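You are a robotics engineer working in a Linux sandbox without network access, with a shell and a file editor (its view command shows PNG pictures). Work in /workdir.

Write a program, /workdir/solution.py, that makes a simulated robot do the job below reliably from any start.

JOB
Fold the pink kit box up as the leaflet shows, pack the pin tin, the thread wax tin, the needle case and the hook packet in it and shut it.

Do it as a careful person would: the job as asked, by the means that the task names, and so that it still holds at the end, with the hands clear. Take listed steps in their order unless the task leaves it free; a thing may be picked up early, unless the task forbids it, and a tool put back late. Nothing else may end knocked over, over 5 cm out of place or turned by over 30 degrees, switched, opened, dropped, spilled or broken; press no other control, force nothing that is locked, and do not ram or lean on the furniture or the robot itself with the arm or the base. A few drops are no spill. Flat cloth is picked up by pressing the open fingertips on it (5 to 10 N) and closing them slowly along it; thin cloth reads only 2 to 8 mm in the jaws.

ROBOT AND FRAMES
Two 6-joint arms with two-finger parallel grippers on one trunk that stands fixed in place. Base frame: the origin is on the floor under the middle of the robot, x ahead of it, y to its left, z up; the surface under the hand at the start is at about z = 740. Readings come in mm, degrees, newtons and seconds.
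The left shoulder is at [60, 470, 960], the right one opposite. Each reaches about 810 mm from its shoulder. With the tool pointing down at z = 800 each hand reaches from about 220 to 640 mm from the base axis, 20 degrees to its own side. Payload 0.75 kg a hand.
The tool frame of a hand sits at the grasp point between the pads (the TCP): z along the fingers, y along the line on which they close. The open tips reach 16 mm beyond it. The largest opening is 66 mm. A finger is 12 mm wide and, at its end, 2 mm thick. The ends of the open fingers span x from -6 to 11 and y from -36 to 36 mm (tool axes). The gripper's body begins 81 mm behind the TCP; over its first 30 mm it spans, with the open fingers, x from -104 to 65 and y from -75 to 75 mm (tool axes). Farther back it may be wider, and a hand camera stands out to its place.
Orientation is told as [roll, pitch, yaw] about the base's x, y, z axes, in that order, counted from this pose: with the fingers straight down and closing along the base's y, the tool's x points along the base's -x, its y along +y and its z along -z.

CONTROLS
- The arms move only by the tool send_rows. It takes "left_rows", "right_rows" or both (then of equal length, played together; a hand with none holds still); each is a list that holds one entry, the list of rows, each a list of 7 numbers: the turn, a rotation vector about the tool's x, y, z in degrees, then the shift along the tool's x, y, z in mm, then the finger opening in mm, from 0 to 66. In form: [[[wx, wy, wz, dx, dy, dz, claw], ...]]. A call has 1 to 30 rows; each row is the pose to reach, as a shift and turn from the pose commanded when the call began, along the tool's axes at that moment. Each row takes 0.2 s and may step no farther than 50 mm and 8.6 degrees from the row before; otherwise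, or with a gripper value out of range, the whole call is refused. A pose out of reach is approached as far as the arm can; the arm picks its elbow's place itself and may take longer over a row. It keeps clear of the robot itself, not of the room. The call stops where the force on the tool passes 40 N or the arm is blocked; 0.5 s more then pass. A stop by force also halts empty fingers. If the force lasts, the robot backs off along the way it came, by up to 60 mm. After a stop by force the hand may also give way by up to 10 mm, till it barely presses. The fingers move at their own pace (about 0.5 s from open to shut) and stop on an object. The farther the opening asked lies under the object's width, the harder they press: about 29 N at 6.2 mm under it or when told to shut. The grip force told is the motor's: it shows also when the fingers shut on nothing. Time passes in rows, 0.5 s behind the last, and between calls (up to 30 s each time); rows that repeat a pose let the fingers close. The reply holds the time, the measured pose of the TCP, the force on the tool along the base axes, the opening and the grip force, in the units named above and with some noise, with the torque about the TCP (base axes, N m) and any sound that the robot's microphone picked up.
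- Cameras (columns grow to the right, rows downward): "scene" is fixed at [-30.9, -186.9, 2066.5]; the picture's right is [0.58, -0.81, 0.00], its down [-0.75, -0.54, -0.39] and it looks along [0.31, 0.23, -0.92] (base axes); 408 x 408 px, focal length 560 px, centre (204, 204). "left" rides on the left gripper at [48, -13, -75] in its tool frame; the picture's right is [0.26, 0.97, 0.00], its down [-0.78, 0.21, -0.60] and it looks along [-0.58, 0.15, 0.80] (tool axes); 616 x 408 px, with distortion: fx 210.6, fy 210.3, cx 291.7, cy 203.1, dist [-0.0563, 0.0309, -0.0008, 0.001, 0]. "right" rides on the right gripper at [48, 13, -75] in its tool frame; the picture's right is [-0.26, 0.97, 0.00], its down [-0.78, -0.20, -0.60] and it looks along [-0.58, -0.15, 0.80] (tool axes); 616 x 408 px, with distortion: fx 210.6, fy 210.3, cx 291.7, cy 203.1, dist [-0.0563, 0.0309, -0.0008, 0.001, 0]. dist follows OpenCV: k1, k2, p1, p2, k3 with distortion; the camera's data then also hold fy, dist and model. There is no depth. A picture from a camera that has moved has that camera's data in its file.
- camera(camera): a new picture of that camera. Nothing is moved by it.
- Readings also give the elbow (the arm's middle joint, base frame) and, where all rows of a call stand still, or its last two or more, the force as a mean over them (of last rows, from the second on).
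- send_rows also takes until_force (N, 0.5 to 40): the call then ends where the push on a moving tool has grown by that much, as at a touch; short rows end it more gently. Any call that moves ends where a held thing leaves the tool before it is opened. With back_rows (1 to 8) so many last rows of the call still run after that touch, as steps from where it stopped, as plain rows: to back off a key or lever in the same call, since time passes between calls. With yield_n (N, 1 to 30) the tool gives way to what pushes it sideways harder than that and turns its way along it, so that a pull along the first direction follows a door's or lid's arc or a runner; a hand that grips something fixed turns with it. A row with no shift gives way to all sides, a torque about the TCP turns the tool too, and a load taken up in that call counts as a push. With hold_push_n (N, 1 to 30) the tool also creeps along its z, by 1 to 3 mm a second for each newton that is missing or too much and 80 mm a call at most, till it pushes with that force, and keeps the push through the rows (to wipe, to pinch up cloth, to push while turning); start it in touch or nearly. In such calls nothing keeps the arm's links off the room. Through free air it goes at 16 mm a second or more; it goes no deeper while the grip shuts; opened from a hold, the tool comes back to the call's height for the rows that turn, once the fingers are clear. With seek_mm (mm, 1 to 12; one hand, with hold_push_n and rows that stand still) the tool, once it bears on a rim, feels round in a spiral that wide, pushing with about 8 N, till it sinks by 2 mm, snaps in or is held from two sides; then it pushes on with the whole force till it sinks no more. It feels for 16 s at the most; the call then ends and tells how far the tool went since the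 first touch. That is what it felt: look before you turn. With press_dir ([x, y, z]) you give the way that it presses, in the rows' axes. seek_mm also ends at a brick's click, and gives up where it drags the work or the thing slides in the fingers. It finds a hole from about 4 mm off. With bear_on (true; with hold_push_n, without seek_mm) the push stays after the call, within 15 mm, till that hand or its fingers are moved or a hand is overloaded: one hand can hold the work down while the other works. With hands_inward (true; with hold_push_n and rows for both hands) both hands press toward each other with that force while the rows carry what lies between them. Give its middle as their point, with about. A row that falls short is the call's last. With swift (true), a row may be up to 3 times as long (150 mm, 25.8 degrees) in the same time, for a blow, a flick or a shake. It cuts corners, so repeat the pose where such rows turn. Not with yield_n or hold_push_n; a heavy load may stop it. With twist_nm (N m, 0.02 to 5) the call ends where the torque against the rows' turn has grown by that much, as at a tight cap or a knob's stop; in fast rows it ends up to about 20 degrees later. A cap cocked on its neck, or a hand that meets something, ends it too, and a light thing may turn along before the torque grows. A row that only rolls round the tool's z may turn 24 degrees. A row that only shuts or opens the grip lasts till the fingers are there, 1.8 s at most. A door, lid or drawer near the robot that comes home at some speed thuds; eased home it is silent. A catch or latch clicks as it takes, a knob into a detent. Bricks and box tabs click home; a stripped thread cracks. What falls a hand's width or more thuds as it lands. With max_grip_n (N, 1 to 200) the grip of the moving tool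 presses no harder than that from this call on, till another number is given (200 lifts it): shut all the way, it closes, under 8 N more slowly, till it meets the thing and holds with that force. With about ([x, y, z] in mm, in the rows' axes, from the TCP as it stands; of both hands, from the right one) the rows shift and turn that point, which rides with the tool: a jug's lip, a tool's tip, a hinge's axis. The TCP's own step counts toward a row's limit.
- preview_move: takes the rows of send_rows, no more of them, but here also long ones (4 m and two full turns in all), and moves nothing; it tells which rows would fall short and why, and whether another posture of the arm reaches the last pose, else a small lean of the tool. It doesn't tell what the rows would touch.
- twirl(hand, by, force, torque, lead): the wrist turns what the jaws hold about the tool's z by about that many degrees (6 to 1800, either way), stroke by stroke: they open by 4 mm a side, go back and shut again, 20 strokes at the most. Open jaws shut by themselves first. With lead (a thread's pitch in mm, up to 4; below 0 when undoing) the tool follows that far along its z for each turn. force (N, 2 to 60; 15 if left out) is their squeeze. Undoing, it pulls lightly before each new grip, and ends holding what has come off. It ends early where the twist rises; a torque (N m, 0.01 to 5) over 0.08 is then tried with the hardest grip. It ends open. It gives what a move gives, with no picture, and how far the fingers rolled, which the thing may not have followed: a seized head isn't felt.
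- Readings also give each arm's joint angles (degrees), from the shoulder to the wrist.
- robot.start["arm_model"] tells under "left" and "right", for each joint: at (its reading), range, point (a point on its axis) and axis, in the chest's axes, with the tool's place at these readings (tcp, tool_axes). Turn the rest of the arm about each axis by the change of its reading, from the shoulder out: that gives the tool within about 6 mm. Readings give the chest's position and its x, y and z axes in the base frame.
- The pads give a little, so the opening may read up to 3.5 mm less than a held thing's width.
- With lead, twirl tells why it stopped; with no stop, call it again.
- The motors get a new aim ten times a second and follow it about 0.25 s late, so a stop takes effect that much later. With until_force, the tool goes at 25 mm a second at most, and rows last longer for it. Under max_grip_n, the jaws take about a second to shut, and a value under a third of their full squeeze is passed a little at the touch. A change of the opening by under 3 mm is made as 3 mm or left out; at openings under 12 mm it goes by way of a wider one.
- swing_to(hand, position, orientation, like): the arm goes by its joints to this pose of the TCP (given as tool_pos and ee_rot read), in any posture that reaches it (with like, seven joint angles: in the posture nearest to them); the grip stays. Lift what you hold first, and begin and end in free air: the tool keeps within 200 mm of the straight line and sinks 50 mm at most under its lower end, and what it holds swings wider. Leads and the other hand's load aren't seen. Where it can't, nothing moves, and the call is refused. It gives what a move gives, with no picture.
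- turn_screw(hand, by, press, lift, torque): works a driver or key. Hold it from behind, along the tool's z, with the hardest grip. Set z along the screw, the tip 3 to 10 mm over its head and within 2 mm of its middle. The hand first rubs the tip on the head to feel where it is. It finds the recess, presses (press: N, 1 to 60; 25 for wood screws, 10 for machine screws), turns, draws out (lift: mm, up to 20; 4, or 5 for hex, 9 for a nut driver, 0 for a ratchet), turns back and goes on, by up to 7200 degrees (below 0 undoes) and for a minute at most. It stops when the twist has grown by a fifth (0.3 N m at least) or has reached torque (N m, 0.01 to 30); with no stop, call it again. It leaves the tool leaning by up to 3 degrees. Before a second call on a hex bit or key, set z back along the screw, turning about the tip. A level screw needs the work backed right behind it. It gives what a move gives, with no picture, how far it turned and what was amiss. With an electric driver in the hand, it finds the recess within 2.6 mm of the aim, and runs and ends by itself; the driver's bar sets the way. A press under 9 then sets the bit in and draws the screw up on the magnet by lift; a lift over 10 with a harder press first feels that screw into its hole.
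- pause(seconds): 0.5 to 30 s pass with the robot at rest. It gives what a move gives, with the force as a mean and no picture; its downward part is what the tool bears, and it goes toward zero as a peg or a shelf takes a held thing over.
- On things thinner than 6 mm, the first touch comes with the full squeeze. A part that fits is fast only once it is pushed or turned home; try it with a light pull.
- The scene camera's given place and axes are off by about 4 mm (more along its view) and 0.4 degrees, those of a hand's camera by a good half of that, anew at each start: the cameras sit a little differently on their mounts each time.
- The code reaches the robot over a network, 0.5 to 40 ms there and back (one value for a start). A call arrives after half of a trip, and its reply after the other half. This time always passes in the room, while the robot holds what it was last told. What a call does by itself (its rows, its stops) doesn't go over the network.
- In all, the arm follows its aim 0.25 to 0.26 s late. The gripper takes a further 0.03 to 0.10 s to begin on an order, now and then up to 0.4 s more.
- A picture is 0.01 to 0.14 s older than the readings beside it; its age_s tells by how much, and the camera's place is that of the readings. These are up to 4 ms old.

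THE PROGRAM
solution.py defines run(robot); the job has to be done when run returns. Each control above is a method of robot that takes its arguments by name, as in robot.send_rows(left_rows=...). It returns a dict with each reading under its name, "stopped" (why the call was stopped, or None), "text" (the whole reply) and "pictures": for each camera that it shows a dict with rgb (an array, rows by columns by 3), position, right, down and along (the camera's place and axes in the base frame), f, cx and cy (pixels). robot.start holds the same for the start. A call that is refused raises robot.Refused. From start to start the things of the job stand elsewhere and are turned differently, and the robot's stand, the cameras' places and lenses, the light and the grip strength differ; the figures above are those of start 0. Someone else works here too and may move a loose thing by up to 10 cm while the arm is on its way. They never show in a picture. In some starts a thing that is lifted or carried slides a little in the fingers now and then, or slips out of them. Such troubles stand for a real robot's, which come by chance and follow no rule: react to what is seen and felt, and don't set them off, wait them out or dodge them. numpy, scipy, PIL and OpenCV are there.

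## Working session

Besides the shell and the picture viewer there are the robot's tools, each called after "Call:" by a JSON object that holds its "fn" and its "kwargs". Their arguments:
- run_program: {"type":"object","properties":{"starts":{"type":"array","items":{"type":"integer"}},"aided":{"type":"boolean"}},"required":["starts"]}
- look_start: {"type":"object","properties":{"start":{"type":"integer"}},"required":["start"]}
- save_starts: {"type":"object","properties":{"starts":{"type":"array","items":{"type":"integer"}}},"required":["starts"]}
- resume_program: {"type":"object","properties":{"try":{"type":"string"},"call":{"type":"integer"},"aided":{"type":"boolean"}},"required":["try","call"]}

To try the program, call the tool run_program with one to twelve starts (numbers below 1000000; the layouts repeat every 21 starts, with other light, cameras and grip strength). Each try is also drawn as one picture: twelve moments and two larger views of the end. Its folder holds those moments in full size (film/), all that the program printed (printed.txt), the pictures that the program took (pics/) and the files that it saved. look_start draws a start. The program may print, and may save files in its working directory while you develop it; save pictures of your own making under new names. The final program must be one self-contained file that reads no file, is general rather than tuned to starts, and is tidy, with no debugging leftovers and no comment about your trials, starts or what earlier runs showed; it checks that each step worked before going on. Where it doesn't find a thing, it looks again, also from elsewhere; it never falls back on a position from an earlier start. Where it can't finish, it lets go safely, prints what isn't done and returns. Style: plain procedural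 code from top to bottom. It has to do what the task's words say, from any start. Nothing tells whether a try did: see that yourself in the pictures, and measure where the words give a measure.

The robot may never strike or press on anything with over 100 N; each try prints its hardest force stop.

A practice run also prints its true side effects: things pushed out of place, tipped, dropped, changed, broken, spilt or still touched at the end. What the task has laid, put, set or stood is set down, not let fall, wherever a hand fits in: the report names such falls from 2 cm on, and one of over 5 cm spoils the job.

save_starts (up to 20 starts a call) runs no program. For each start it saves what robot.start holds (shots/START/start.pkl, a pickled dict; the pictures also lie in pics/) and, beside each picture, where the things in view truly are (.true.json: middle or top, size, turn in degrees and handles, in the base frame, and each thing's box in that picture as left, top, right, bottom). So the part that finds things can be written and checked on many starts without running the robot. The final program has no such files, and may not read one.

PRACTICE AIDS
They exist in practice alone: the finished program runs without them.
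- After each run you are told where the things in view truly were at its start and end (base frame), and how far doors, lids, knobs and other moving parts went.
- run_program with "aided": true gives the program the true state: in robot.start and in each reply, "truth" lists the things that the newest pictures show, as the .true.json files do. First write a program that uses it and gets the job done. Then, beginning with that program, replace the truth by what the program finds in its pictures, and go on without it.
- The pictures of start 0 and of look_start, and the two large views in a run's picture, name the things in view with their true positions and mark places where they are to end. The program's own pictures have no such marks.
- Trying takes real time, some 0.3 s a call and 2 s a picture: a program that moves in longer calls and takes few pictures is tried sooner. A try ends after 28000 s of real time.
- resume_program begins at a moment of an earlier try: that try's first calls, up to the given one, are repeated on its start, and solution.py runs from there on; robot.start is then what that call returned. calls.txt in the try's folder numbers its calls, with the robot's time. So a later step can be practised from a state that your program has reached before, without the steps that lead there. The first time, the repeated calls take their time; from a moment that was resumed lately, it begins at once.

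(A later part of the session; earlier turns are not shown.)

```bash
cd /workdir; cat src/b_vision.py src/c_motion.py
```

```text
# ---------------------------------------------------------------- pictures

def camera_given(picture):
    axes = np.stack([picture["right"], picture["down"], picture["along"]], 1)
    return np.array(picture["position"], float), Rotation.from_matrix(axes).as_matrix()


def lens(picture):
    K = np.array([[picture["f"], 0, picture["cx"] - 0.5], [0, picture.get("fy", picture["f"]), picture["cy"] - 0.5],
                  [0, 0, 1]])
    return K, np.array(picture.get("dist", np.zeros(5)), float)


def undistort(picture, pixels):
    """Pixels as points of the ideal image plane, one unit before the camera."""
    if len(pixels) == 0:
        return np.zeros((0, 2))
    pixels = np.array(pixels, float).reshape(-1, 1, 2)
    return cv2.undistortPointsIter(pixels, *lens(picture), None, None, (3, 15, 1e-4)).reshape(-1, 2)


def colours(picture):
    """The smoothed picture and its log ratios red/green and blue/green, balanced on the cutting mat."""
    image = cv2.GaussianBlur(picture["rgb"].astype(np.float32), (0, 0), 0.9) + 2
    red, blue = np.log(image[..., 0] / image[..., 1]), np.log(image[..., 2] / image[..., 1])
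    mat = (red < -0.25) & (red > -0.65) & (blue < -0.1) & (blue > -0.45) & (image[..., 1] > 50)
    if mat.sum() > 1500:
        red, blue = red - np.median(red[mat]) - 0.44, blue - np.median(blue[mat]) - 0.23
    return image, red, blue


def card_and_mat(image, red, blue):
    card = (red > 0.14) & (red < 0.6) & (blue > -0.12) & (blue < 0.13) & (image[..., 0] > 70)
    return card, (red < -0.17) & (blue < -0.08) & (image[..., 1] > 35)


def find_edges(picture, layer, least, bright, dark):
    """Edges of a layer between two masks, on the ideal image plane, with normals toward the dark side."""
    gx, gy = (cv2.Sobel(layer, cv2.CV_32F, *d) / 8 for d in ((1, 0), (0, 1)))
    strength = np.hypot(gx, gy)
    rows, cols = (i + 4 for i in np.nonzero(strength[4:-4, 4:-4] > least))
    pixels, peak = np.stack([cols, rows], 1).astype(float), strength[rows, cols]
    normals = -np.stack([gx[rows, cols], gy[rows, cols]], 1) / peak[:, None]

    def beside(values, step, order=0):
        return map_coordinates(values, (pixels + step * normals).T[::-1], order=order, mode="nearest")

    before, after = beside(strength, -1, 1), beside(strength, 1, 1)
    keep = (peak > before) & (peak >= after) & beside(bright, -2.5) & beside(dark, 2.5)
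    shift = 0.5 * (before - after) / np.minimum(before - 2 * peak + after, -1e-6)
    pixels, normals = (pixels + shift[:, None] * normals)[keep], normals[keep]
    points = undistort(picture, pixels)
    along = undistort(picture, pixels + normals[:, ::-1] * [-1, 1]) - points
    return points, along[:, ::-1] * [1, -1] / np.linalg.norm(along, axis=1, keepdims=True)


def card_edges(picture):
    image, red, blue = colours(picture)
    return find_edges(picture, image[..., 0], 5, *card_and_mat(image, red, blue))


# ---------------------------------------------------------------- the estimate
# One Gaussian estimate holds the box's pose, its crease angles, and the errors of the arms and cameras.

def state_slots():
    sizes = {"box": 6, "creases": len(NAMES), "scene": 6}
    for hand in HANDS:
        sizes.update({(hand, "offset"): 6, (hand, "play"): 6, (hand, "mount"): 6, (hand, "sag"): 2})
    ends = np.cumsum(list(sizes.values()))
    return {name: np.arange(end - n, end) for (name, n), end in zip(sizes.items(), ends)}, ends[-1]


SLOT, STATE_SIZE = state_slots()
PLAY = vec(0.3, 0.15, 0.2, 0.3, 0.3, 0.35)
state = {}


def begin_estimate(start):
    spread = np.zeros(STATE_SIZE)
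    spread[SLOT["box"]] = [30, 30, 0.1, 0.03, 0.03, 8]
    spread[SLOT["creases"]] = 0.1
    spread[SLOT["scene"]] = [4, 4, 7, 0.4, 0.4, 0.4]
    for hand in HANDS:
        spread[SLOT[hand, "offset"]] = [1.5, 1.5, 1.5, 3, 3, 3]
        spread[SLOT[hand, "play"]] = PLAY
        spread[SLOT[hand, "mount"]] = [2, 2, 3.5, 0.3, 0.3, 0.3]
        spread[SLOT[hand, "sag"]] = 0.7
        p, R = read_pose(start, hand)
        o, C = camera_given(start["pictures"][hand])
        state["mount", hand] = (o - p) @ R, R.T @ C
    state["mean"], state["cov"] = np.zeros(STATE_SIZE), np.diag(spread ** 2)


def read_pose(reply, hand):
    R = Rotation.from_euler("xyz", reply[hand + "_ee_rot"], degrees=True).as_matrix()
    return np.array(reply[hand + "_tool_pos"], float), R @ np.diag([-1.0, 1.0, -1.0])


def reset(slots, mean, spread):
    """Forget what is known of some entries of the estimate."""
    state["cov"][slots, :] = state["cov"][:, slots] = 0
    state["mean"][slots], state["cov"][slots, slots] = mean, np.square(spread)


def loosen(slots, spread):
    state["cov"][slots, slots] += np.square(spread)


def joint_error(hand, q, x):
    """True minus read joint angles."""
    error = x[SLOT[hand, "offset"]] + x[SLOT[hand, "play"]]
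    error[1:3] += x[SLOT[hand, "sag"]] * (np.sin(np.radians([q[1] + 11, q[1] + q[2]])) - 0.8)
    return error


def true_from_read(hand, p, R, x=None):
    q = inverse(hand, p, R)
    return forward(hand, q + joint_error(hand, q, state["mean"] if x is None else x))


def box_pose(x=None):
    box = (state["mean"] if x is None else x)[SLOT["box"]]
    return box[:3] + UP * TABLE, turn([box[3], box[4], 0]) @ rot_z(box[5])


def angle(name):
    return state["mean"][SLOT["creases"][INDEX[name]]]


def creases(changed=()):
    """All crease angles, some of them changed."""
    angles = state["mean"][SLOT["creases"]].copy()
    for name, value in dict(changed).items():
        angles[INDEX[name]] = value
    return angles


def camera_pose(view, x=None):
    """Where the camera of a view truly was."""
    x = state["mean"] if x is None else x
    if view["camera"] == "scene":
        (o, C), error = camera_given(view["picture"]), x[SLOT["scene"]]
        return o + error[:3], turn(error[3:]) @ C
    hand = view["camera"]
    (p, R), (o, C), error = true_from_read(hand, *view["read"], x), state["mount", hand], x[SLOT[hand, "mount"]]
    return p + R @ (o + error[:3]), R @ turn(error[3:]) @ C


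def camera_in_box(view, x):
    (o, C), (b, B) = camera_pose(view, x), box_pose(x)
    return (o - b) @ B, B.T @ C


def camera_jacobian(view, x):
    """How the camera's place and axes in the box frame change with the estimate."""
    camera = view["camera"]
    own = [SLOT["scene"]] if camera == "scene" else [SLOT[camera, part] for part in ("offset", "mount", "sag")]
    o, C = camera_in_box(view, x)
    J = np.zeros((6, STATE_SIZE))
    for i in np.concatenate([SLOT["box"], *own]):
        o1, C1 = camera_in_box(view, x + 0.01 * (np.arange(STATE_SIZE) == i))
        W = C1 @ C.T
        J[:, i] = np.r_[o1 - o, W[2, 1], W[0, 2], W[1, 0]] / 0.01
    if camera != "scene":
        J[:, SLOT[camera, "play"]] = J[:, SLOT[camera, "offset"]]
    return J


def model_outline(frames, o, C, f):
    """The box's outline as a camera sees it: panels, points in the box frame, image points and outward normals."""
    R, t = frames[0][EDGE_PANEL], frames[1][EDGE_PANEL]
    eye = np.einsum("nij,ni->nj", R, o - t) - EDGE_POINT
    rim_seen = eye[:, 0] * EDGE_TANGENT[:, 1] - eye[:, 1] * EDGE_TANGENT[:, 0] > 0
    flat = EDGE_POINT + np.outer(np.sign(eye[:, 2]) * np.where(rim_seen, -1, 1), UP * CARD / 2)
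    points = np.einsum("nij,nj->ni", R, flat) + t
    seen, tangent = (points - o) @ C, np.einsum("nij,nj->ni", R, EDGE_TANGENT) @ C
    image = seen[:, :2] / np.maximum(seen[:, 2:], 1)
    along = tangent[:, :2] - image * tangent[:, 2:]
    normals = along[:, ::-1] * [-1, 1] * np.sign(eye[:, 2:]) / (np.linalg.norm(along, axis=1, keepdims=True) + 1e-9)
    k = np.nonzero((seen[:, 2] > 20) & (abs(image) < 2.2).all(1))[0]
    k = k[np.isinf(cast(frames, o, np.c_[image[k] + normals[k] * 1.5 / f, np.ones(len(k))] @ C.T))]
    return EDGE_PANEL[k], points[k], image[k], normals[k]


def edge_residuals(view, x, reach):
    """Match the view's edges to the model: residuals (pixels), their Jacobian, and which of them matched."""
    (edge, edge_normal), f = view["edges"], view["picture"]["f"]
    frames = panel_frames(x[SLOT["creases"]])
    o, C = camera_in_box(view, x)
    panel, points, image, normals = model_outline(frames, o, C, f)
    if len(panel) == 0 or len(edge) == 0:
        return np.zeros(0), np.zeros((0, STATE_SIZE)), np.zeros(0, bool)
    gap, j = cKDTree(np.c_[image * f, normals * reach]).query(np.c_[edge * f, edge_normal * reach])
    panel, points, image, normals = panel[j], points[j], image[j], normals[j]
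    gradient = np.c_[normals, -(normals * image).sum(1)] @ C.T * f / ((points - o) @ C[:, 2:])
    J = np.c_[-gradient, np.cross(gradient, points - o)] @ camera_jacobian(view, x)
    for i in range(1, len(NAMES)):
        _, crease, way, _ = PANELS[NAMES[i]]
        axis, pivot = frames[0][i] @ vec(way[1], -way[0], 0), frames[0][i] @ vec(*crease, 0) + frames[1][i]
        J[:, SLOT["creases"][i]] = np.radians(np.cross(points - pivot, gradient) @ axis) * MOVED_BY[panel, i]
    return ((image - edge) * normals).sum(1) * f, J, gap < reach


def fit_view(view, x=None, scales=(16, 10, 6, 4, 2.5, 1.5, 1, 1)):
    """The estimate as one view would change it: mean, covariance, and the number of edge points explained."""
    prior, information = state["mean"], np.linalg.inv(state["cov"])
    x = (prior if x is None else x).copy()
    for scale in scales:
        residual, J, matched = edge_residuals(view, x, 3 * scale + 6)
        weight = matched / (1 + (residual / scale) ** 2) ** 2 / (10 * scale ** 2)
        H = information + J.T @ (J * weight[:, None])
        x -= np.linalg.solve(H, J.T @ (weight * residual) + information @ (x - prior))
    return x, np.linalg.inv(H), int((matched & (abs(residual) < 1.5)).sum())


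def fit_fingers(hand, picture, claw):
    """Learn where a hand's camera sits from the outline of the fingertips; tells whether they were made out."""
    image = colours(picture)[0]
    dark = (image.max(2) < 110) & (np.ptp(image, axis=2) < 22)
    edge, edge_normal = find_edges(picture, image.mean(2), 5, ~dark, dark)
    corners = np.array([(-9.7, 2.2, -6), (-2, 0, 16), (7.5, 0, 16), (7.5, 3.2, 16), (12.1, 12.2, -6)]) + [0, claw / 2, 0]
    lines = [(s, corners[i] * [1, s, 1], corners[i + 1] * [1, s, 1]) for s in (-1, 1) for i in (0, 1, 3)]
    points = np.vstack([np.linspace(a, b, 24)[2:-2] for _, a, b in lines])
    tangents = np.repeat([s * (b - a) for s, a, b in lines], 20, 0)
    (o, C), slots, f = state["mount", hand], SLOT[hand, "mount"], picture["f"]
    prior, information, x = state["mean"], np.linalg.inv(state["cov"]), state["mean"].copy()
    for scale in (8, 5, 3, 2, 1, 1):
        eye, axes = o + x[slots[:3]], turn(x[slots[3:]]) @ C
        seen, tangent = (points - eye) @ axes, tangents @ axes
        image = seen[:, :2] / seen[:, 2:]
        normals = (tangent[:, :2] - image * tangent[:, 2:])[:, ::-1] * [-1, 1]
        normals /= np.linalg.norm(normals, axis=1, keepdims=True)
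        gap, j = cKDTree(np.c_[edge * f, edge_normal * 25]).query(np.c_[image * f, normals * 25])
        residual = ((image - edge[j]) * normals).sum(1) * f
        gradient = np.c_[normals, -(normals * image).sum(1)] @ axes.T * f / seen[:, 2:]
        J = np.zeros((len(points), STATE_SIZE))
        J[:, slots] = np.c_[-gradient, np.radians(np.cross(gradient, points - eye))]
        weight = (gap < 3 * scale + 3) / (1 + (residual / scale) ** 2) ** 2 / (3 * scale ** 2)
        H = information + J.T @ (J * weight[:, None])
        x -= np.linalg.solve(H, J.T @ (weight * residual) + information @ (x - prior))
    found = ((gap < 5) & (abs(residual) < 1)).reshape(6, -1).mean(1).min() > 0.4
    if found:
        state["mean"], state["cov"] = x, np.linalg.inv(H)
    return found


def make_view(camera, picture, reply):
    return {"camera": camera, "picture": picture, "edges": card_edges(picture),
            "read": None if camera == "scene" else read_pose(reply, camera)}



def pixels_of(view, points):
    """Where points of the base frame lie in a view's picture; those behind the camera or far aside, outside it."""
    o, C = camera_pose(view)
    seen = (np.reshape(points, (-1, 3)) - o) @ C
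    pixels = cv2.projectPoints(seen, np.zeros(3), np.zeros(3), *lens(view["picture"]))[0].reshape(-1, 2)
    pixels[(seen[:, 2] < 5) | (abs(seen[:, :2]).max(1) > 2.2 * seen[:, 2])] = -99
    return pixels


def on_plane(view, layer, xs, ys, z):
    """A layer of a picture as it lies on a level plane; rows go along x and columns along y."""
    grid = np.stack(np.meshgrid(xs, ys, [z], indexing="ij"), -1)
    return cv2.remap(layer.astype(np.float32), pixels_of(view, grid).astype(np.float32).reshape(len(xs), -1, 2), None,
                     cv2.INTER_LINEAR)


def box_candidates(view, yaws, cell=6):
    """Places (x, y, yaw) at which the card, folded as it is, covers most of the pink in a view; the best first."""
    image, red, blue = colours(view["picture"])
    card, hidden = card_and_mat(image, red, blue)[0], (image.max(2) < 110) & (np.ptp(image, axis=2) < 22)
    xs, ys = np.arange(-120, 960, cell), np.arange(-840, 780, cell)
    pink = on_plane(view, np.where(card, 1, np.where(hidden, 0, -1)), xs, ys, TABLE)
    eye, cloud, found = camera_pose(view)[0] - box_pose()[0], card_cloud(creases()), []
    for yaw in yaws:
        points = cloud @ rot_z(yaw).T
        cells = np.round((points[:, :2] - np.outer(points[:, 2] / eye[2], eye[:2])) / cell).astype(int)
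        shadow = np.zeros(np.ptp(cells, axis=0) + 1, np.float32)
        shadow[tuple((cells - cells.min(0)).T)] = 1
        cover = cv2.matchTemplate(pink, cv2.morphologyEx(shadow, cv2.MORPH_CLOSE, np.ones((3, 3))), cv2.TM_CCORR)
        corner = np.unravel_index(cover.argmax(), cover.shape) - cells.min(0)
        found.append((cover.max(), vec(xs[0] + corner[0] * cell, ys[0] + corner[1] * cell, yaw)))
    return [place for _, place in sorted(found, key=lambda entry: -entry[0])]


def box_is_near(place, spread):
    reset(SLOT["box"][[0, 1, 5]], place, [spread, spread, spread / 2])


def find_box(view, yaws):
    """Search a whole view for the box; tells the share of the card's edges that the place found explains."""
    fits = []
    for place in box_candidates(view, yaws)[:5]:
        box_is_near(place, 12)
        fits.append(fit_view(view))
    state["mean"], state["cov"], explained = max(fits, key=lambda fit: fit[2])
    return explained / max(len(view["edges"][0]), 100)


# ---------------------------------------------------------------- moving
# The joints are springs with friction: each is led by its friction's width in the way it is going,
# and aimed beyond its place by as much as makes the fingertips push with the force that is wanted.

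FRICTION = vec(0.12, 0.88, 0.38, 0.2, 0.27, 0.2)
STIFFNESS = vec(145, 210, 320, 35, 80, 8)
Pose = namedtuple("Pose", "p R claw force", defaults=(np.zeros(3),))


def begin(robot):
    state.clear()
    state["robot"], state["reply"] = robot, robot.start
    for hand in HANDS:
        restart_command(hand)
        state["claw", hand] = float(np.clip(robot.start[hand + "_gripper_width"], 0, 66))
    begin_estimate(robot.start)


def read_joints(hand):
    return inverse(hand, *read_pose(state["reply"], hand))


def restart_command(hand):
    state["command", hand] = read_pose(state["reply"], hand)
    state["aim", hand], state["force", hand] = read_joints(hand), np.zeros(3)
    state["lead", hand], state["bias", hand], state["hold", hand] = np.zeros(6), np.zeros(6), None


def hand_pose(hand):
    """Where the hand truly is."""
    return Pose(*true_from_read(hand, *read_pose(state["reply"], hand)), state["reply"][hand + "_gripper_width"])


def aimed_pose(hand):
    """Where the hand was last sent."""
    return Pose(*true_from_read(hand, *forward(hand, state["aim", hand])), state["claw", hand], state["force", hand])


def joints_for(hand, pose):
    """The joint readings at which the hand truly has this pose."""
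    q = inverse(hand, pose.p, pose.R)
    return q - joint_error(hand, q - joint_error(hand, q, state["mean"]), state["mean"])


def give(hand, q, force):
    """By how many degrees each joint gives while the fingertips push with this force."""
    if not force.any():
        return np.zeros(6)
    tips = [p + R @ TIP for p, R in (forward(hand, q + step) for step in np.vstack([np.zeros(6), np.eye(6) / 100]))]
    return np.degrees(np.degrees((tips[1:] - tips[0]) @ force / 10) / STIFFNESS)


def between(a, b, step, degrees):
    """Evenly spaced poses from a (left out) to b."""
    swing = rotvec(a.R.T @ b.R)
    n = int(np.ceil(max(1e-6, np.linalg.norm(b.p - a.p) / step, np.linalg.norm(swing) / degrees,
                        np.linalg.norm(b.force - a.force) / 4)))
    return [Pose(a.p + (b.p - a.p) * k, a.R @ turn(swing * k), a.claw + (b.claw - a.claw) * k,
                 a.force + (b.force - a.force) * k) for k in np.arange(1, n + 1) / n]


def send(tracks, **options):
    """Play tracks of (joint readings, opening, force) for one hand or both."""
    rows = {hand: [Pose(*state["command", hand], state["claw", hand])] for hand in tracks}
    last = {hand: state["aim", hand] + give(hand, state["aim", hand], state["force", hand]) for hand in tracks}
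    for k in range(max(map(len, tracks.values()))):
        steps = {}
        for hand, track in tracks.items():
            q, claw, force = track[min(k, len(track) - 1)]
            state["aim", hand], state["claw", hand], state["force", hand] = q, float(np.clip(claw, 0, 66)), force
            q = q + give(hand, q, force)
            state["lead", hand], last[hand] = np.clip(state["lead", hand] + 12 * (q - last[hand]), -FRICTION, FRICTION), q
            target = Pose(*forward(hand, q + state["lead", hand] - state["bias", hand]), state["claw", hand])
            steps[hand] = between(rows[hand][-1], target, 48, 8.4)
        for hand, poses in steps.items():
            rows[hand] += poses + poses[-1:] * (max(map(len, steps.values())) - len(poses))
    for hand in tracks:
        reset(SLOT[hand, "play"], 0, PLAY)
    for first in range(1, len(rows[hand]), 30):
        arguments = {}
        for hand in tracks:
            (p, R), part = state["command", hand], rows[hand][first:first + 30]
            arguments[hand + "_rows"] = [[np.r_[rotvec(R.T @ row.R), (row.p - p) @ R, np.clip(row.claw, 0, 66)].tolist()
                                          for row in part]]
            state["command", hand] = part[-1][:2]
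        state["reply"] = state["robot"].send_rows(**arguments, **options)
        if state["reply"]["stopped"] or "commanded pose is now" in state["reply"]["text"]:
            for hand in tracks:
                restart_command(hand)
            raise Mishap(state["reply"]["stopped"] or "the arm fell short")


def line_track(hand, poses, step, degrees=4):
    last, track = aimed_pose(hand), []
    for pose in poses:
        track += [(joints_for(hand, at), at.claw, at.force) for at in between(last, pose, step, degrees)]
        last = pose
    return track


def move(hand, *poses, step=10, degrees=4, **options):
    """Move along straight lines."""
    send({hand: line_track(hand, poses, step, degrees)}, **options)


def joint_path(hand, poses):
    """Poses along a way that is straight in the joints between the given ones."""
    path = []
    for a, b in zip(poses, poses[1:]):
        q0, q1 = inverse(hand, a.p, a.R), inverse(hand, b.p, b.R)
        rough = [forward(hand, q0 + (q1 - q0) * k / 6) for k in range(7)]
        n = 1 + int(sum(max(np.linalg.norm(v[0] - u[0]) / 30, np.linalg.norm(rotvec(u[1].T @ v[1])) / 7)
                        for u, v in zip(rough, rough[1:])))
        path += [Pose(*forward(hand, q0 + (q1 - q0) * k), a.claw + (b.claw - a.claw) * k) for k in np.arange(1, n + 1) / n]
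    return path


def swing(hand, *poses):
    """Move through free air, ending gently."""
    path = joint_path(hand, [aimed_pose(hand), *poses])
    path[-1:] = between(([aimed_pose(hand)] + path)[-2], path[-1], 10, 3)
    send({hand: [(joints_for(hand, pose), pose.claw, pose.force) for pose in path]})
    state["bias", hand] += 0.5 * (read_joints(hand) - state["aim", hand])


def set_claw(hand, claw, **options):
    send({hand: [(state["aim", hand], claw, state["force", hand])] * 2}, **options)


def take_view(camera):
    return make_view(camera, state["robot"].camera(camera=camera)["pictures"][camera], state["reply"])


def look(camera):
    """Take a picture and bring the estimate up to date with it."""
    view = take_view(camera)
    mean, cov, view["explained"] = fit_view(view)
    if view["explained"] < 0.5 * len(view["edges"][0]) - 30:
        raise Mishap("the box is not where it was expected")
    state["mean"], state["cov"] = mean, cov
    return view


# ---------------------------------------------------------------- finding room

PLATFORM_EDGE, PLATFORM_TOP = 183.0, 835.0
LEAFLET_FOOT, LEAFLET_FACE, LEAFLET_HALF = vec(615, 0, TABLE), vec(-0.84, 0, 0.545), 240.0


def other(hand):
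    return HANDS[hand == "left"]


def leaning(spin, lean, toward):
    """Tool axes: the fingers down, turned by spin, then tipped by lean so that they point toward a heading."""
    return turn(rot_z(toward) @ vec(0, -lean, 0)) @ rot_z(spin) @ np.diag([-1.0, 1.0, -1.0])


def parked(hand):
    return Pose(vec(270, 370 * SIDE[hand], 1010), leaning(0, 0, 0), 66)


def room_around(balls):
    """Clearance from the robot's platform and the leaflet, and of all but the fingers from the table."""
    c, r = balls
    platform = np.hypot(np.maximum(c[:, 0] - PLATFORM_EDGE, 0), np.maximum(c[:, 2] - PLATFORM_TOP, 0)) - r
    leaflet = np.maximum((c - LEAFLET_FOOT) @ LEAFLET_FACE, abs(c[:, 1]) - LEAFLET_HALF) - r
    return min(platform.min(), leaflet.min(), (c[:, 2] - r)[FINGERS:].min() - TABLE)


def card_tree(shapes, without=()):
    """A search tree over the raised card at some sets of crease angles."""
    b, B = box_pose()
    cloud = np.vstack([card_cloud(angles, without) for angles in shapes])
    return cKDTree(np.vstack([cloud[cloud[:, 2] > 6], -100 * UP]) @ B.T + b)


def room_from_card(balls, tree, first=0):
    return (tree.query(balls[0][first:])[0] - balls[1][first:]).min()


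def travel(hand, pose):
    """Bring a hand through free air to a pose, by the most direct way that has room."""
    start, tree = aimed_pose(hand)._replace(force=np.zeros(3)), card_tree([creases()])
    rest = hand_balls(other(hand), *hand_pose(other(hand))[:3])

    def room(at):
        balls = hand_balls(hand, *at[:3])
        low = (balls[0][:, 2] - balls[1]).min() - TABLE - 30 * (at.p[1] > 130)
        return min(room_around(balls), gap_between(balls, rest) - 8, room_from_card(balls, tree), low,
                   4 * joint_margin(hand, at.p, at.R) + 25)

    def via(at, rise, out):
        return at._replace(p=at.p + UP * rise + unit((shoulder(hand) - at.p) * [1, 1, 0]) * out)

    ways = [[pose]] + [[via(start, *shift), via(pose, *shift), pose] for shift in (
        (40, 0), (80, 0), (50, 60), (120, 30), (110, 110), (200, 60))]
    ways += [[via(start, *shift), parked(hand), via(pose, *shift), pose] for shift in ((60, 20), (150, 40))]
    enough, widest = min(18, room(start) - 1, room(pose) - 1), (-np.inf, None)
    for way in ways:
        widest = max(widest, (min(map(room, joint_path(hand, [start, *way]))), way), key=lambda entry: entry[0])
        if widest[0] >= enough:
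            break
    if widest[0] < min(enough, 0):
        raise Mishap(f"the {hand} hand finds no free way")
    swing(hand, *widest[1])


def park(*hands):
    for hand in hands or HANDS:
        if np.linalg.norm(aimed_pose(hand).p - parked(hand).p) > 15:
            travel(hand, parked(hand))
```

```bash
cd /workdir; cat src/d_strokes.py
```

```text
# ---------------------------------------------------------------- strokes
# A stroke's poses are made in the box frame, so that they follow each new look at the box.

ELASTIC_BEND = 16.0
FULL_BEND = 142.0
KEPT_SHARE = 0.58
CREASE_MOMENT = 1.2
FREE = cKDTree([-1000 * UP])
Plan = namedtuple("Plan", "worth room hand choice hold balls")


def from_box(pose, place=None):
    b, B = place or box_pose()
    return Pose(b + B @ pose.p, B @ pose.R, pose.claw, B @ pose.force)


def stroke(hand, *poses, **options):
    move(hand, *map(from_box, poses), **options)


def raised(pose, rise):
    return pose._replace(p=pose.p + UP * rise, force=np.zeros(3))


def withdrawn(pose, way):
    return pose._replace(p=pose.p - pose.R[:, 2] * way, force=np.zeros(3))


def tip_at(point, R, finger, claw, force=np.zeros(3)):
    """The pose with a fingertip over a point and its lowest corner at that point's height."""
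    p = point - R @ fingertip(finger, claw)
    p[2] = point[2] - (finger_edges(finger, claw) @ R[2]).min()
    return Pose(p, R, claw, force)


def pinching(angles, name, spot, way, flip, claw):
    """The pose with the fingers on both faces of a panel, pointing along a way of the blank, their tips at a spot."""
    point, F = panel_point(angles, name, spot)
    R = F @ tool_axes(vec(*way, 0), flip * UP)
    return Pose(point - R @ TIP, R, claw)


def rate(hand, options, obstacles, count):
    """The best of some options (cost, choice, poses) for one hand; each pose has its trees for body and fingers."""
    plans = []
    for cost, choice, poses in options:
        poses = [from_box(pose) for pose in poses]
        room, filled = min(25, 2 * min(joint_margin(hand, pose.p, pose.R) for pose in poses) + 6), []
        if room > -10 and len(poses) > 1 and abs(np.diff([inverse(hand, pose.p, pose.R) for pose in poses], axis=0)).max() > 130:
            continue
        for pose, (body, fingers) in zip(poses, obstacles):
            if room > -10:
                filled.append(hand_balls(hand, *pose[:3]))
                room = min(room, room_around(filled[-1]) + 5, room_from_card(filled[-1], body, FINGERS) + 5,
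                           2 * room_from_card(filled[-1], fingers) + 12)
        if room > -10:
            plans.append(Plan(room - cost, room, hand, choice, None, tuple(map(np.concatenate, zip(*filled)))))
    return sorted(plans, key=lambda plan: -plan.worth)[:count]


def presses(*spots):
    """Ways to press shut fingertips on spots of the flat card, the first spots and the upright ways first."""
    def options(hand):
        (b, B), held = box_pose(), state["hold", hand]
        heading = np.degrees(np.arctan2(*((b - shoulder(hand)) @ B)[1::-1]))
        if held is not None and cdist(spots, [(held.p + held.R @ TIP)[:2]]).min() < 1:
            yield -8, held, [held]
        for k, spot in enumerate(spots):
            for lean, toward in [(0, 0)] + list(product((15, 25, 35, 45), (-60, -30, 0, 30, 60))):
                for spin in range(0, 360, 45):
                    pose = tip_at(vec(*spot, CARD), leaning(spin, lean, heading + toward), 0, 0)
                    yield k + lean / 15, pose, [pose]

    return options


def plan_stroke(options, shapes, touched, holds=None, held=()):
    """Choose a hand and an option, and for the other hand one of its ways to hold the box."""
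    obstacles = [(card_tree([shape]), card_tree([shape], touched)) for shape in shapes]
    swept, plans = [(card_tree([creases(), *shapes]), card_tree([creases(), *shapes], held))], []
    for hand in HANDS:
        works = rate(hand, options, obstacles, 16)
        if holds is None:
            plans += works
        elif works:
            for work, hold in product(works, rate(other(hand), holds(other(hand)), swept, 150)):
                room = min(work.room, hold.room, 0.7 * gap_between(work.balls, hold.balls))
                cost = work.room - work.worth + hold.room - hold.worth
                plans.append(work._replace(worth=room - cost, room=room, hold=hold.choice))
    return best(plans)


def best(plans):
    return max(filter(None, plans), key=lambda plan: plan.worth, default=None)


def hold_down(hand, pose, force=-12 * UP):
    """Press shut fingertips on the flat card."""
    travel(hand, from_box(raised(pose, 60)))
    stroke(hand, raised(pose, 8), pose._replace(force=-5 * UP))
    move(hand, hand_pose(hand)._replace(claw=0, force=box_pose()[1] @ force))
    state["hold", hand] = pose


def let_up(*hands):
    for hand in hands or HANDS:
        if state["hold", hand] is not None:
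            here, state["hold", hand] = hand_pose(hand)._replace(claw=0), None
            move(hand, here, raised(here, 60), step=15)


def get_ready(plan, force=-10 * UP):
    """Have the other hand hold the card down as a plan wants it, unless it does so already."""
    if state["hold", other(plan.hand)] is not plan.hold:
        let_up()
        park(plan.hand)
        hold_down(other(plan.hand), plan.hold, force)


def expect(name, value, spread):
    reset(SLOT["creases"][[INDEX[name]]], value, spread)


def box_was_touched():
    loosen(SLOT["box"], [5, 5, 0, 0, 0, 2.5])


def chosen(plan, what):
    if plan is None or plan.room < 0:
        raise Mishap(f"no room to {what}")
    say(what, plan_line(plan))
    return plan


def dwell(seconds):
    """Keep a crease bent, so that it takes its set."""
    state["reply"] = state["robot"].pause(seconds=seconds)


def slack(pose):
    return pose._replace(force=np.zeros(3))


# ---------------------------------------------------------------- lifting a panel off the mat
# One leaning finger of the open hand takes the free edge up: first with its very tip, by friction,
# until the crease has a set, and then from beneath.

LIFT_CLAW, PRISE_LEAN = 56.0, 11.0
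Edge = namedtuple("Edge", "crease panel spot width")


def lifted(edge, bend):
    """Crease angles while an edge is lifted: the creases between it and the one that folds give a little."""
    _, hinge, out, _ = PANELS[edge.crease]
    length = (vec(*edge.spot) - hinge) @ out
    changed = {name: angle(name) + ELASTIC_BEND * load(edge, bend) * (vec(*edge.spot) - PANELS[name][1]) @ out / length
               for name in carried_by(edge.panel)[:-len(carried_by(edge.crease))]}
    return creases({**changed, edge.crease: bend})


def load(edge, bend):
    """The share of its first stiffness with which a crease resists a bend."""
    return np.interp(bend - angle(edge.crease), [0, ELASTIC_BEND, 60], [0, 1, 0.7])


def carrying(edge, bend, lean, finger, under, squeeze=0):
    """The pose in which a finger bears the edge, its tip so far under it and squeezing it toward the crease."""
    shape, out = lifted(edge, bend), vec(*PANELS[edge.crease][2], 0)
    point, F = panel_point(shape, edge.panel, edge.spot)
    R, claw = turn(np.cross(UP, out) * lean) @ tool_axes(-UP, finger * out), np.interp(bend, [100, 125], [LIFT_CLAW, 14])
    chord = (point - panel_point(shape, edge.crease, PANELS[edge.crease][1])[0]) @ np.stack([out, UP], 1)
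    lift = load(edge, bend) * CREASE_MOMENT * edge.width / np.linalg.norm(chord)
    force = unit(chord) @ (lift * np.stack([UP, -out]) - squeeze * np.stack([out, UP]))
    corner = point - F[:, 2] * CARD / 2
    if under == 0:
        return tip_at(corner, R, finger, claw, force)
    tip = corner + under * (R[:, 2] if F[:, 2] @ R[:, 2] < 0 else -F @ out)
    return Pose(tip - R @ fingertip(finger, claw), R, claw, force)


def plan_lift(edge, top, holds):
    bends = (0, 50, 95, top)
    options = [(abs(lean - 25) / 4, (edge, lean, finger),
                [carrying(edge, bend, lean if bend else PRISE_LEAN, finger, 10 * (bend > 0)) for bend in bends])
               for lean in (15, 20, 25) for finger in (-1, 1)]
    return plan_stroke(options, [lifted(edge, bend) for bend in bends],
                       [name for name in NAMES if edge.crease in carried_by(name)], holds)


def gap_under(edge):
    return panel_point(creases(), edge.panel, edge.spot)[0][2] - CARD / 2


def prise_up(hand, edge, finger, squeeze):
    """Slide a fingertip over the mat until the gripper's motor feels the edge, and take that up by friction."""
    out, at = vec(*PANELS[edge.crease][2], 0), carrying(edge, 0, PRISE_LEAN, finger, 0)
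    outside = at._replace(p=at.p + 6 * out)
    stroke(hand, raised(outside, 5), outside._replace(force=-5 * UP), step=6)
    for push in squeeze + vec(2, 3.5, 5):
        stroke(hand, at._replace(p=at.p - 3 * out, force=-4 * UP - push * out), step=3)
        tell(hand, f"push {push}", finger)
        if state["reply"][hand + "_grip_force"] > squeeze:
            break
    arc = [carrying(edge, bend, PRISE_LEAN, finger, 0, push) for bend in np.linspace(0, 36, 13)]
    stroke(hand, *(pose._replace(p=pose.p - (3 + k / 4) * out) for k, pose in enumerate(arc)), step=5)
    tell(hand, "prised", finger)
    stroke(hand, *(slack(pose._replace(p=pose.p + 4 * out)) for pose in arc[:5:-3]), raised(outside._replace(p=at.p + 12 * out), 18))


def lift_edge(plan, top, squeeze):
    """Take an edge off the mat and carry it up till its crease is bent to the top angle; the other hand holds."""
    hand, (edge, lean, finger), out = plan.hand, plan.choice, vec(*PANELS[plan.choice[0].crease][2], 0)

    def beside(lean, under):
        at = slack(carrying(edge, angle(edge.crease), lean, finger, under))
        return at._replace(p=at.p + 10 * out)

    travel(hand, from_box(raised(beside(PRISE_LEAN, 0), 25)))
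    look(hand)
    for harder in (0, 1, 2):
        if gap_under(edge) < 4:
            prise_up(hand, edge, finger, squeeze + harder)
            box_was_touched()
            expect(edge.crease, 8, 8)
            look(hand)
    if gap_under(edge) < 4:
        raise Mishap("the edge slips off the finger")
    under = min(10, gap_under(edge) - 1)
    stroke(hand, beside(lean, under), *(
        carrying(edge, bend, lean, finger, np.interp(bend, [40, 60], [under, 11]), np.interp(bend, [30, 60], [4, 0]))
        for bend in np.linspace(angle(edge.crease), top, int(top / 7))))
    box_was_touched()


def ease_off(plan, top):
    """Let a carried panel spring back, and draw the hand away."""
    edge, lean, finger = plan.choice
    way = [slack(carrying(edge, bend, lean, finger, 11)) for bend in np.linspace(top, KEPT_SHARE * top - 10, 7)]
    stroke(plan.hand, *way, withdrawn(way[-1], 50), step=20)
    expect(edge.crease, KEPT_SHARE * top, 8)


# ---------------------------------------------------------------- pinching

def plan_pinch(name, grips, shapes, holds=None):
    """Choose among grips (cost, spot, way) on a panel that is to take some shapes."""
    options = [(cost, (spot, way, flip), [pinching(shape, name, spot, way, flip, 20) for shape in shapes])
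               for cost, spot, way in grips for flip in (-1, 1)]
    return plan_stroke(options, shapes, [name, PANELS[name][0]], holds)


def take_hold(hand, name, grip):
    travel(hand, from_box(withdrawn(pinching(creases(), name, *grip, 36), 55)))
    look(hand)
    around = pinching(creases(), name, *grip, 36)
    stroke(hand, withdrawn(around, 40), around)
    set_claw(hand, 0)
    if not 0.3 < state["reply"][hand + "_gripper_width"] < 14:
        raise Mishap("the fingers missed the card")


def let_go(hand):
    set_claw(hand, 30)
    move(hand, withdrawn(aimed_pose(hand), 60), step=15)


def twist_in(name, grips, holds, others):
    """Pinch a raised panel and turn it about its crease so far that it springs back to nearly square."""
    def shapes(start, end, n):
        return [creases({**others, name: bend}) for bend in np.linspace(start, end, n)]

    plan = chosen(plan_pinch(name, grips, shapes(angle(name), FULL_BEND, 4), holds), "fold a flap")
    get_ready(plan)
    take_hold(plan.hand, name, plan.choice)
    there, back = shapes(angle(name), FULL_BEND, 19), shapes(FULL_BEND, KEPT_SHARE * FULL_BEND, 9)
    stroke(plan.hand, *(pinching(shape, name, *plan.choice, 0) for shape in there), step=20, degrees=8.2)
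    tell(plan.hand, "twisted")
    dwell(4); peek(plan.hand)
    expect(name, KEPT_SHARE * FULL_BEND, 8)
    stroke(plan.hand, *(pinching(shape, name, *plan.choice, 0) for shape in back + [creases()]), step=20, degrees=8.2)
    box_was_touched()
    let_go(plan.hand)
    look(plan.hand)


# ---------------------------------------------------------------- moving the box

def placed(x, y, yaw):
    return vec(x, y, TABLE), rot_z(yaw)


def way_to(goal):
    """Places of the box from where it is to a goal (x, y, yaw)."""
    now = state["mean"][SLOT["box"][[0, 1, 5]]]
    shift = np.r_[goal[:2] - now[:2], wrap(goal[2] - now[2])]
    n = int(max(np.linalg.norm(shift[:2]) / 10, abs(shift[2]) / 2.5)) + 1
    return [now + shift * k / n for k in range(n + 1)]


def slide_box(name, grips, goal):
    """Pinch a raised wall and slide the box to a goal."""
    way, tree, plans = way_to(goal), card_tree([creases()], [name]), []
    if len(way) <= 2:
        return
    for hand, (cost, spot, direction), flip in product(HANDS, grips, (-1, 1)):
        pose, (b, B) = pinching(creases(), name, spot, direction, flip, 20), box_pose()
        ends = [from_box(pose, placed(*place)) for place in (way[0], way[len(way) // 2], way[-1])]
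        options = [(cost, (spot, direction, flip), [Pose((end.p - b) @ B, B.T @ end.R, 20) for end in ends])]
        plans += rate(hand, options, [(tree, tree)] + [(FREE, FREE)] * 2, 1)
    plan = chosen(best(plans), "take hold of the box")
    let_up()
    park(other(plan.hand))
    take_hold(plan.hand, name, plan.choice)
    held = pinching(creases(), name, *plan.choice, 0)
    move(plan.hand, *(from_box(held, placed(*place)) for place in way_to(goal)[::2] + [goal]), step=25)
    box_is_near(goal, 6)
    let_go(plan.hand)
    look(plan.hand)
```

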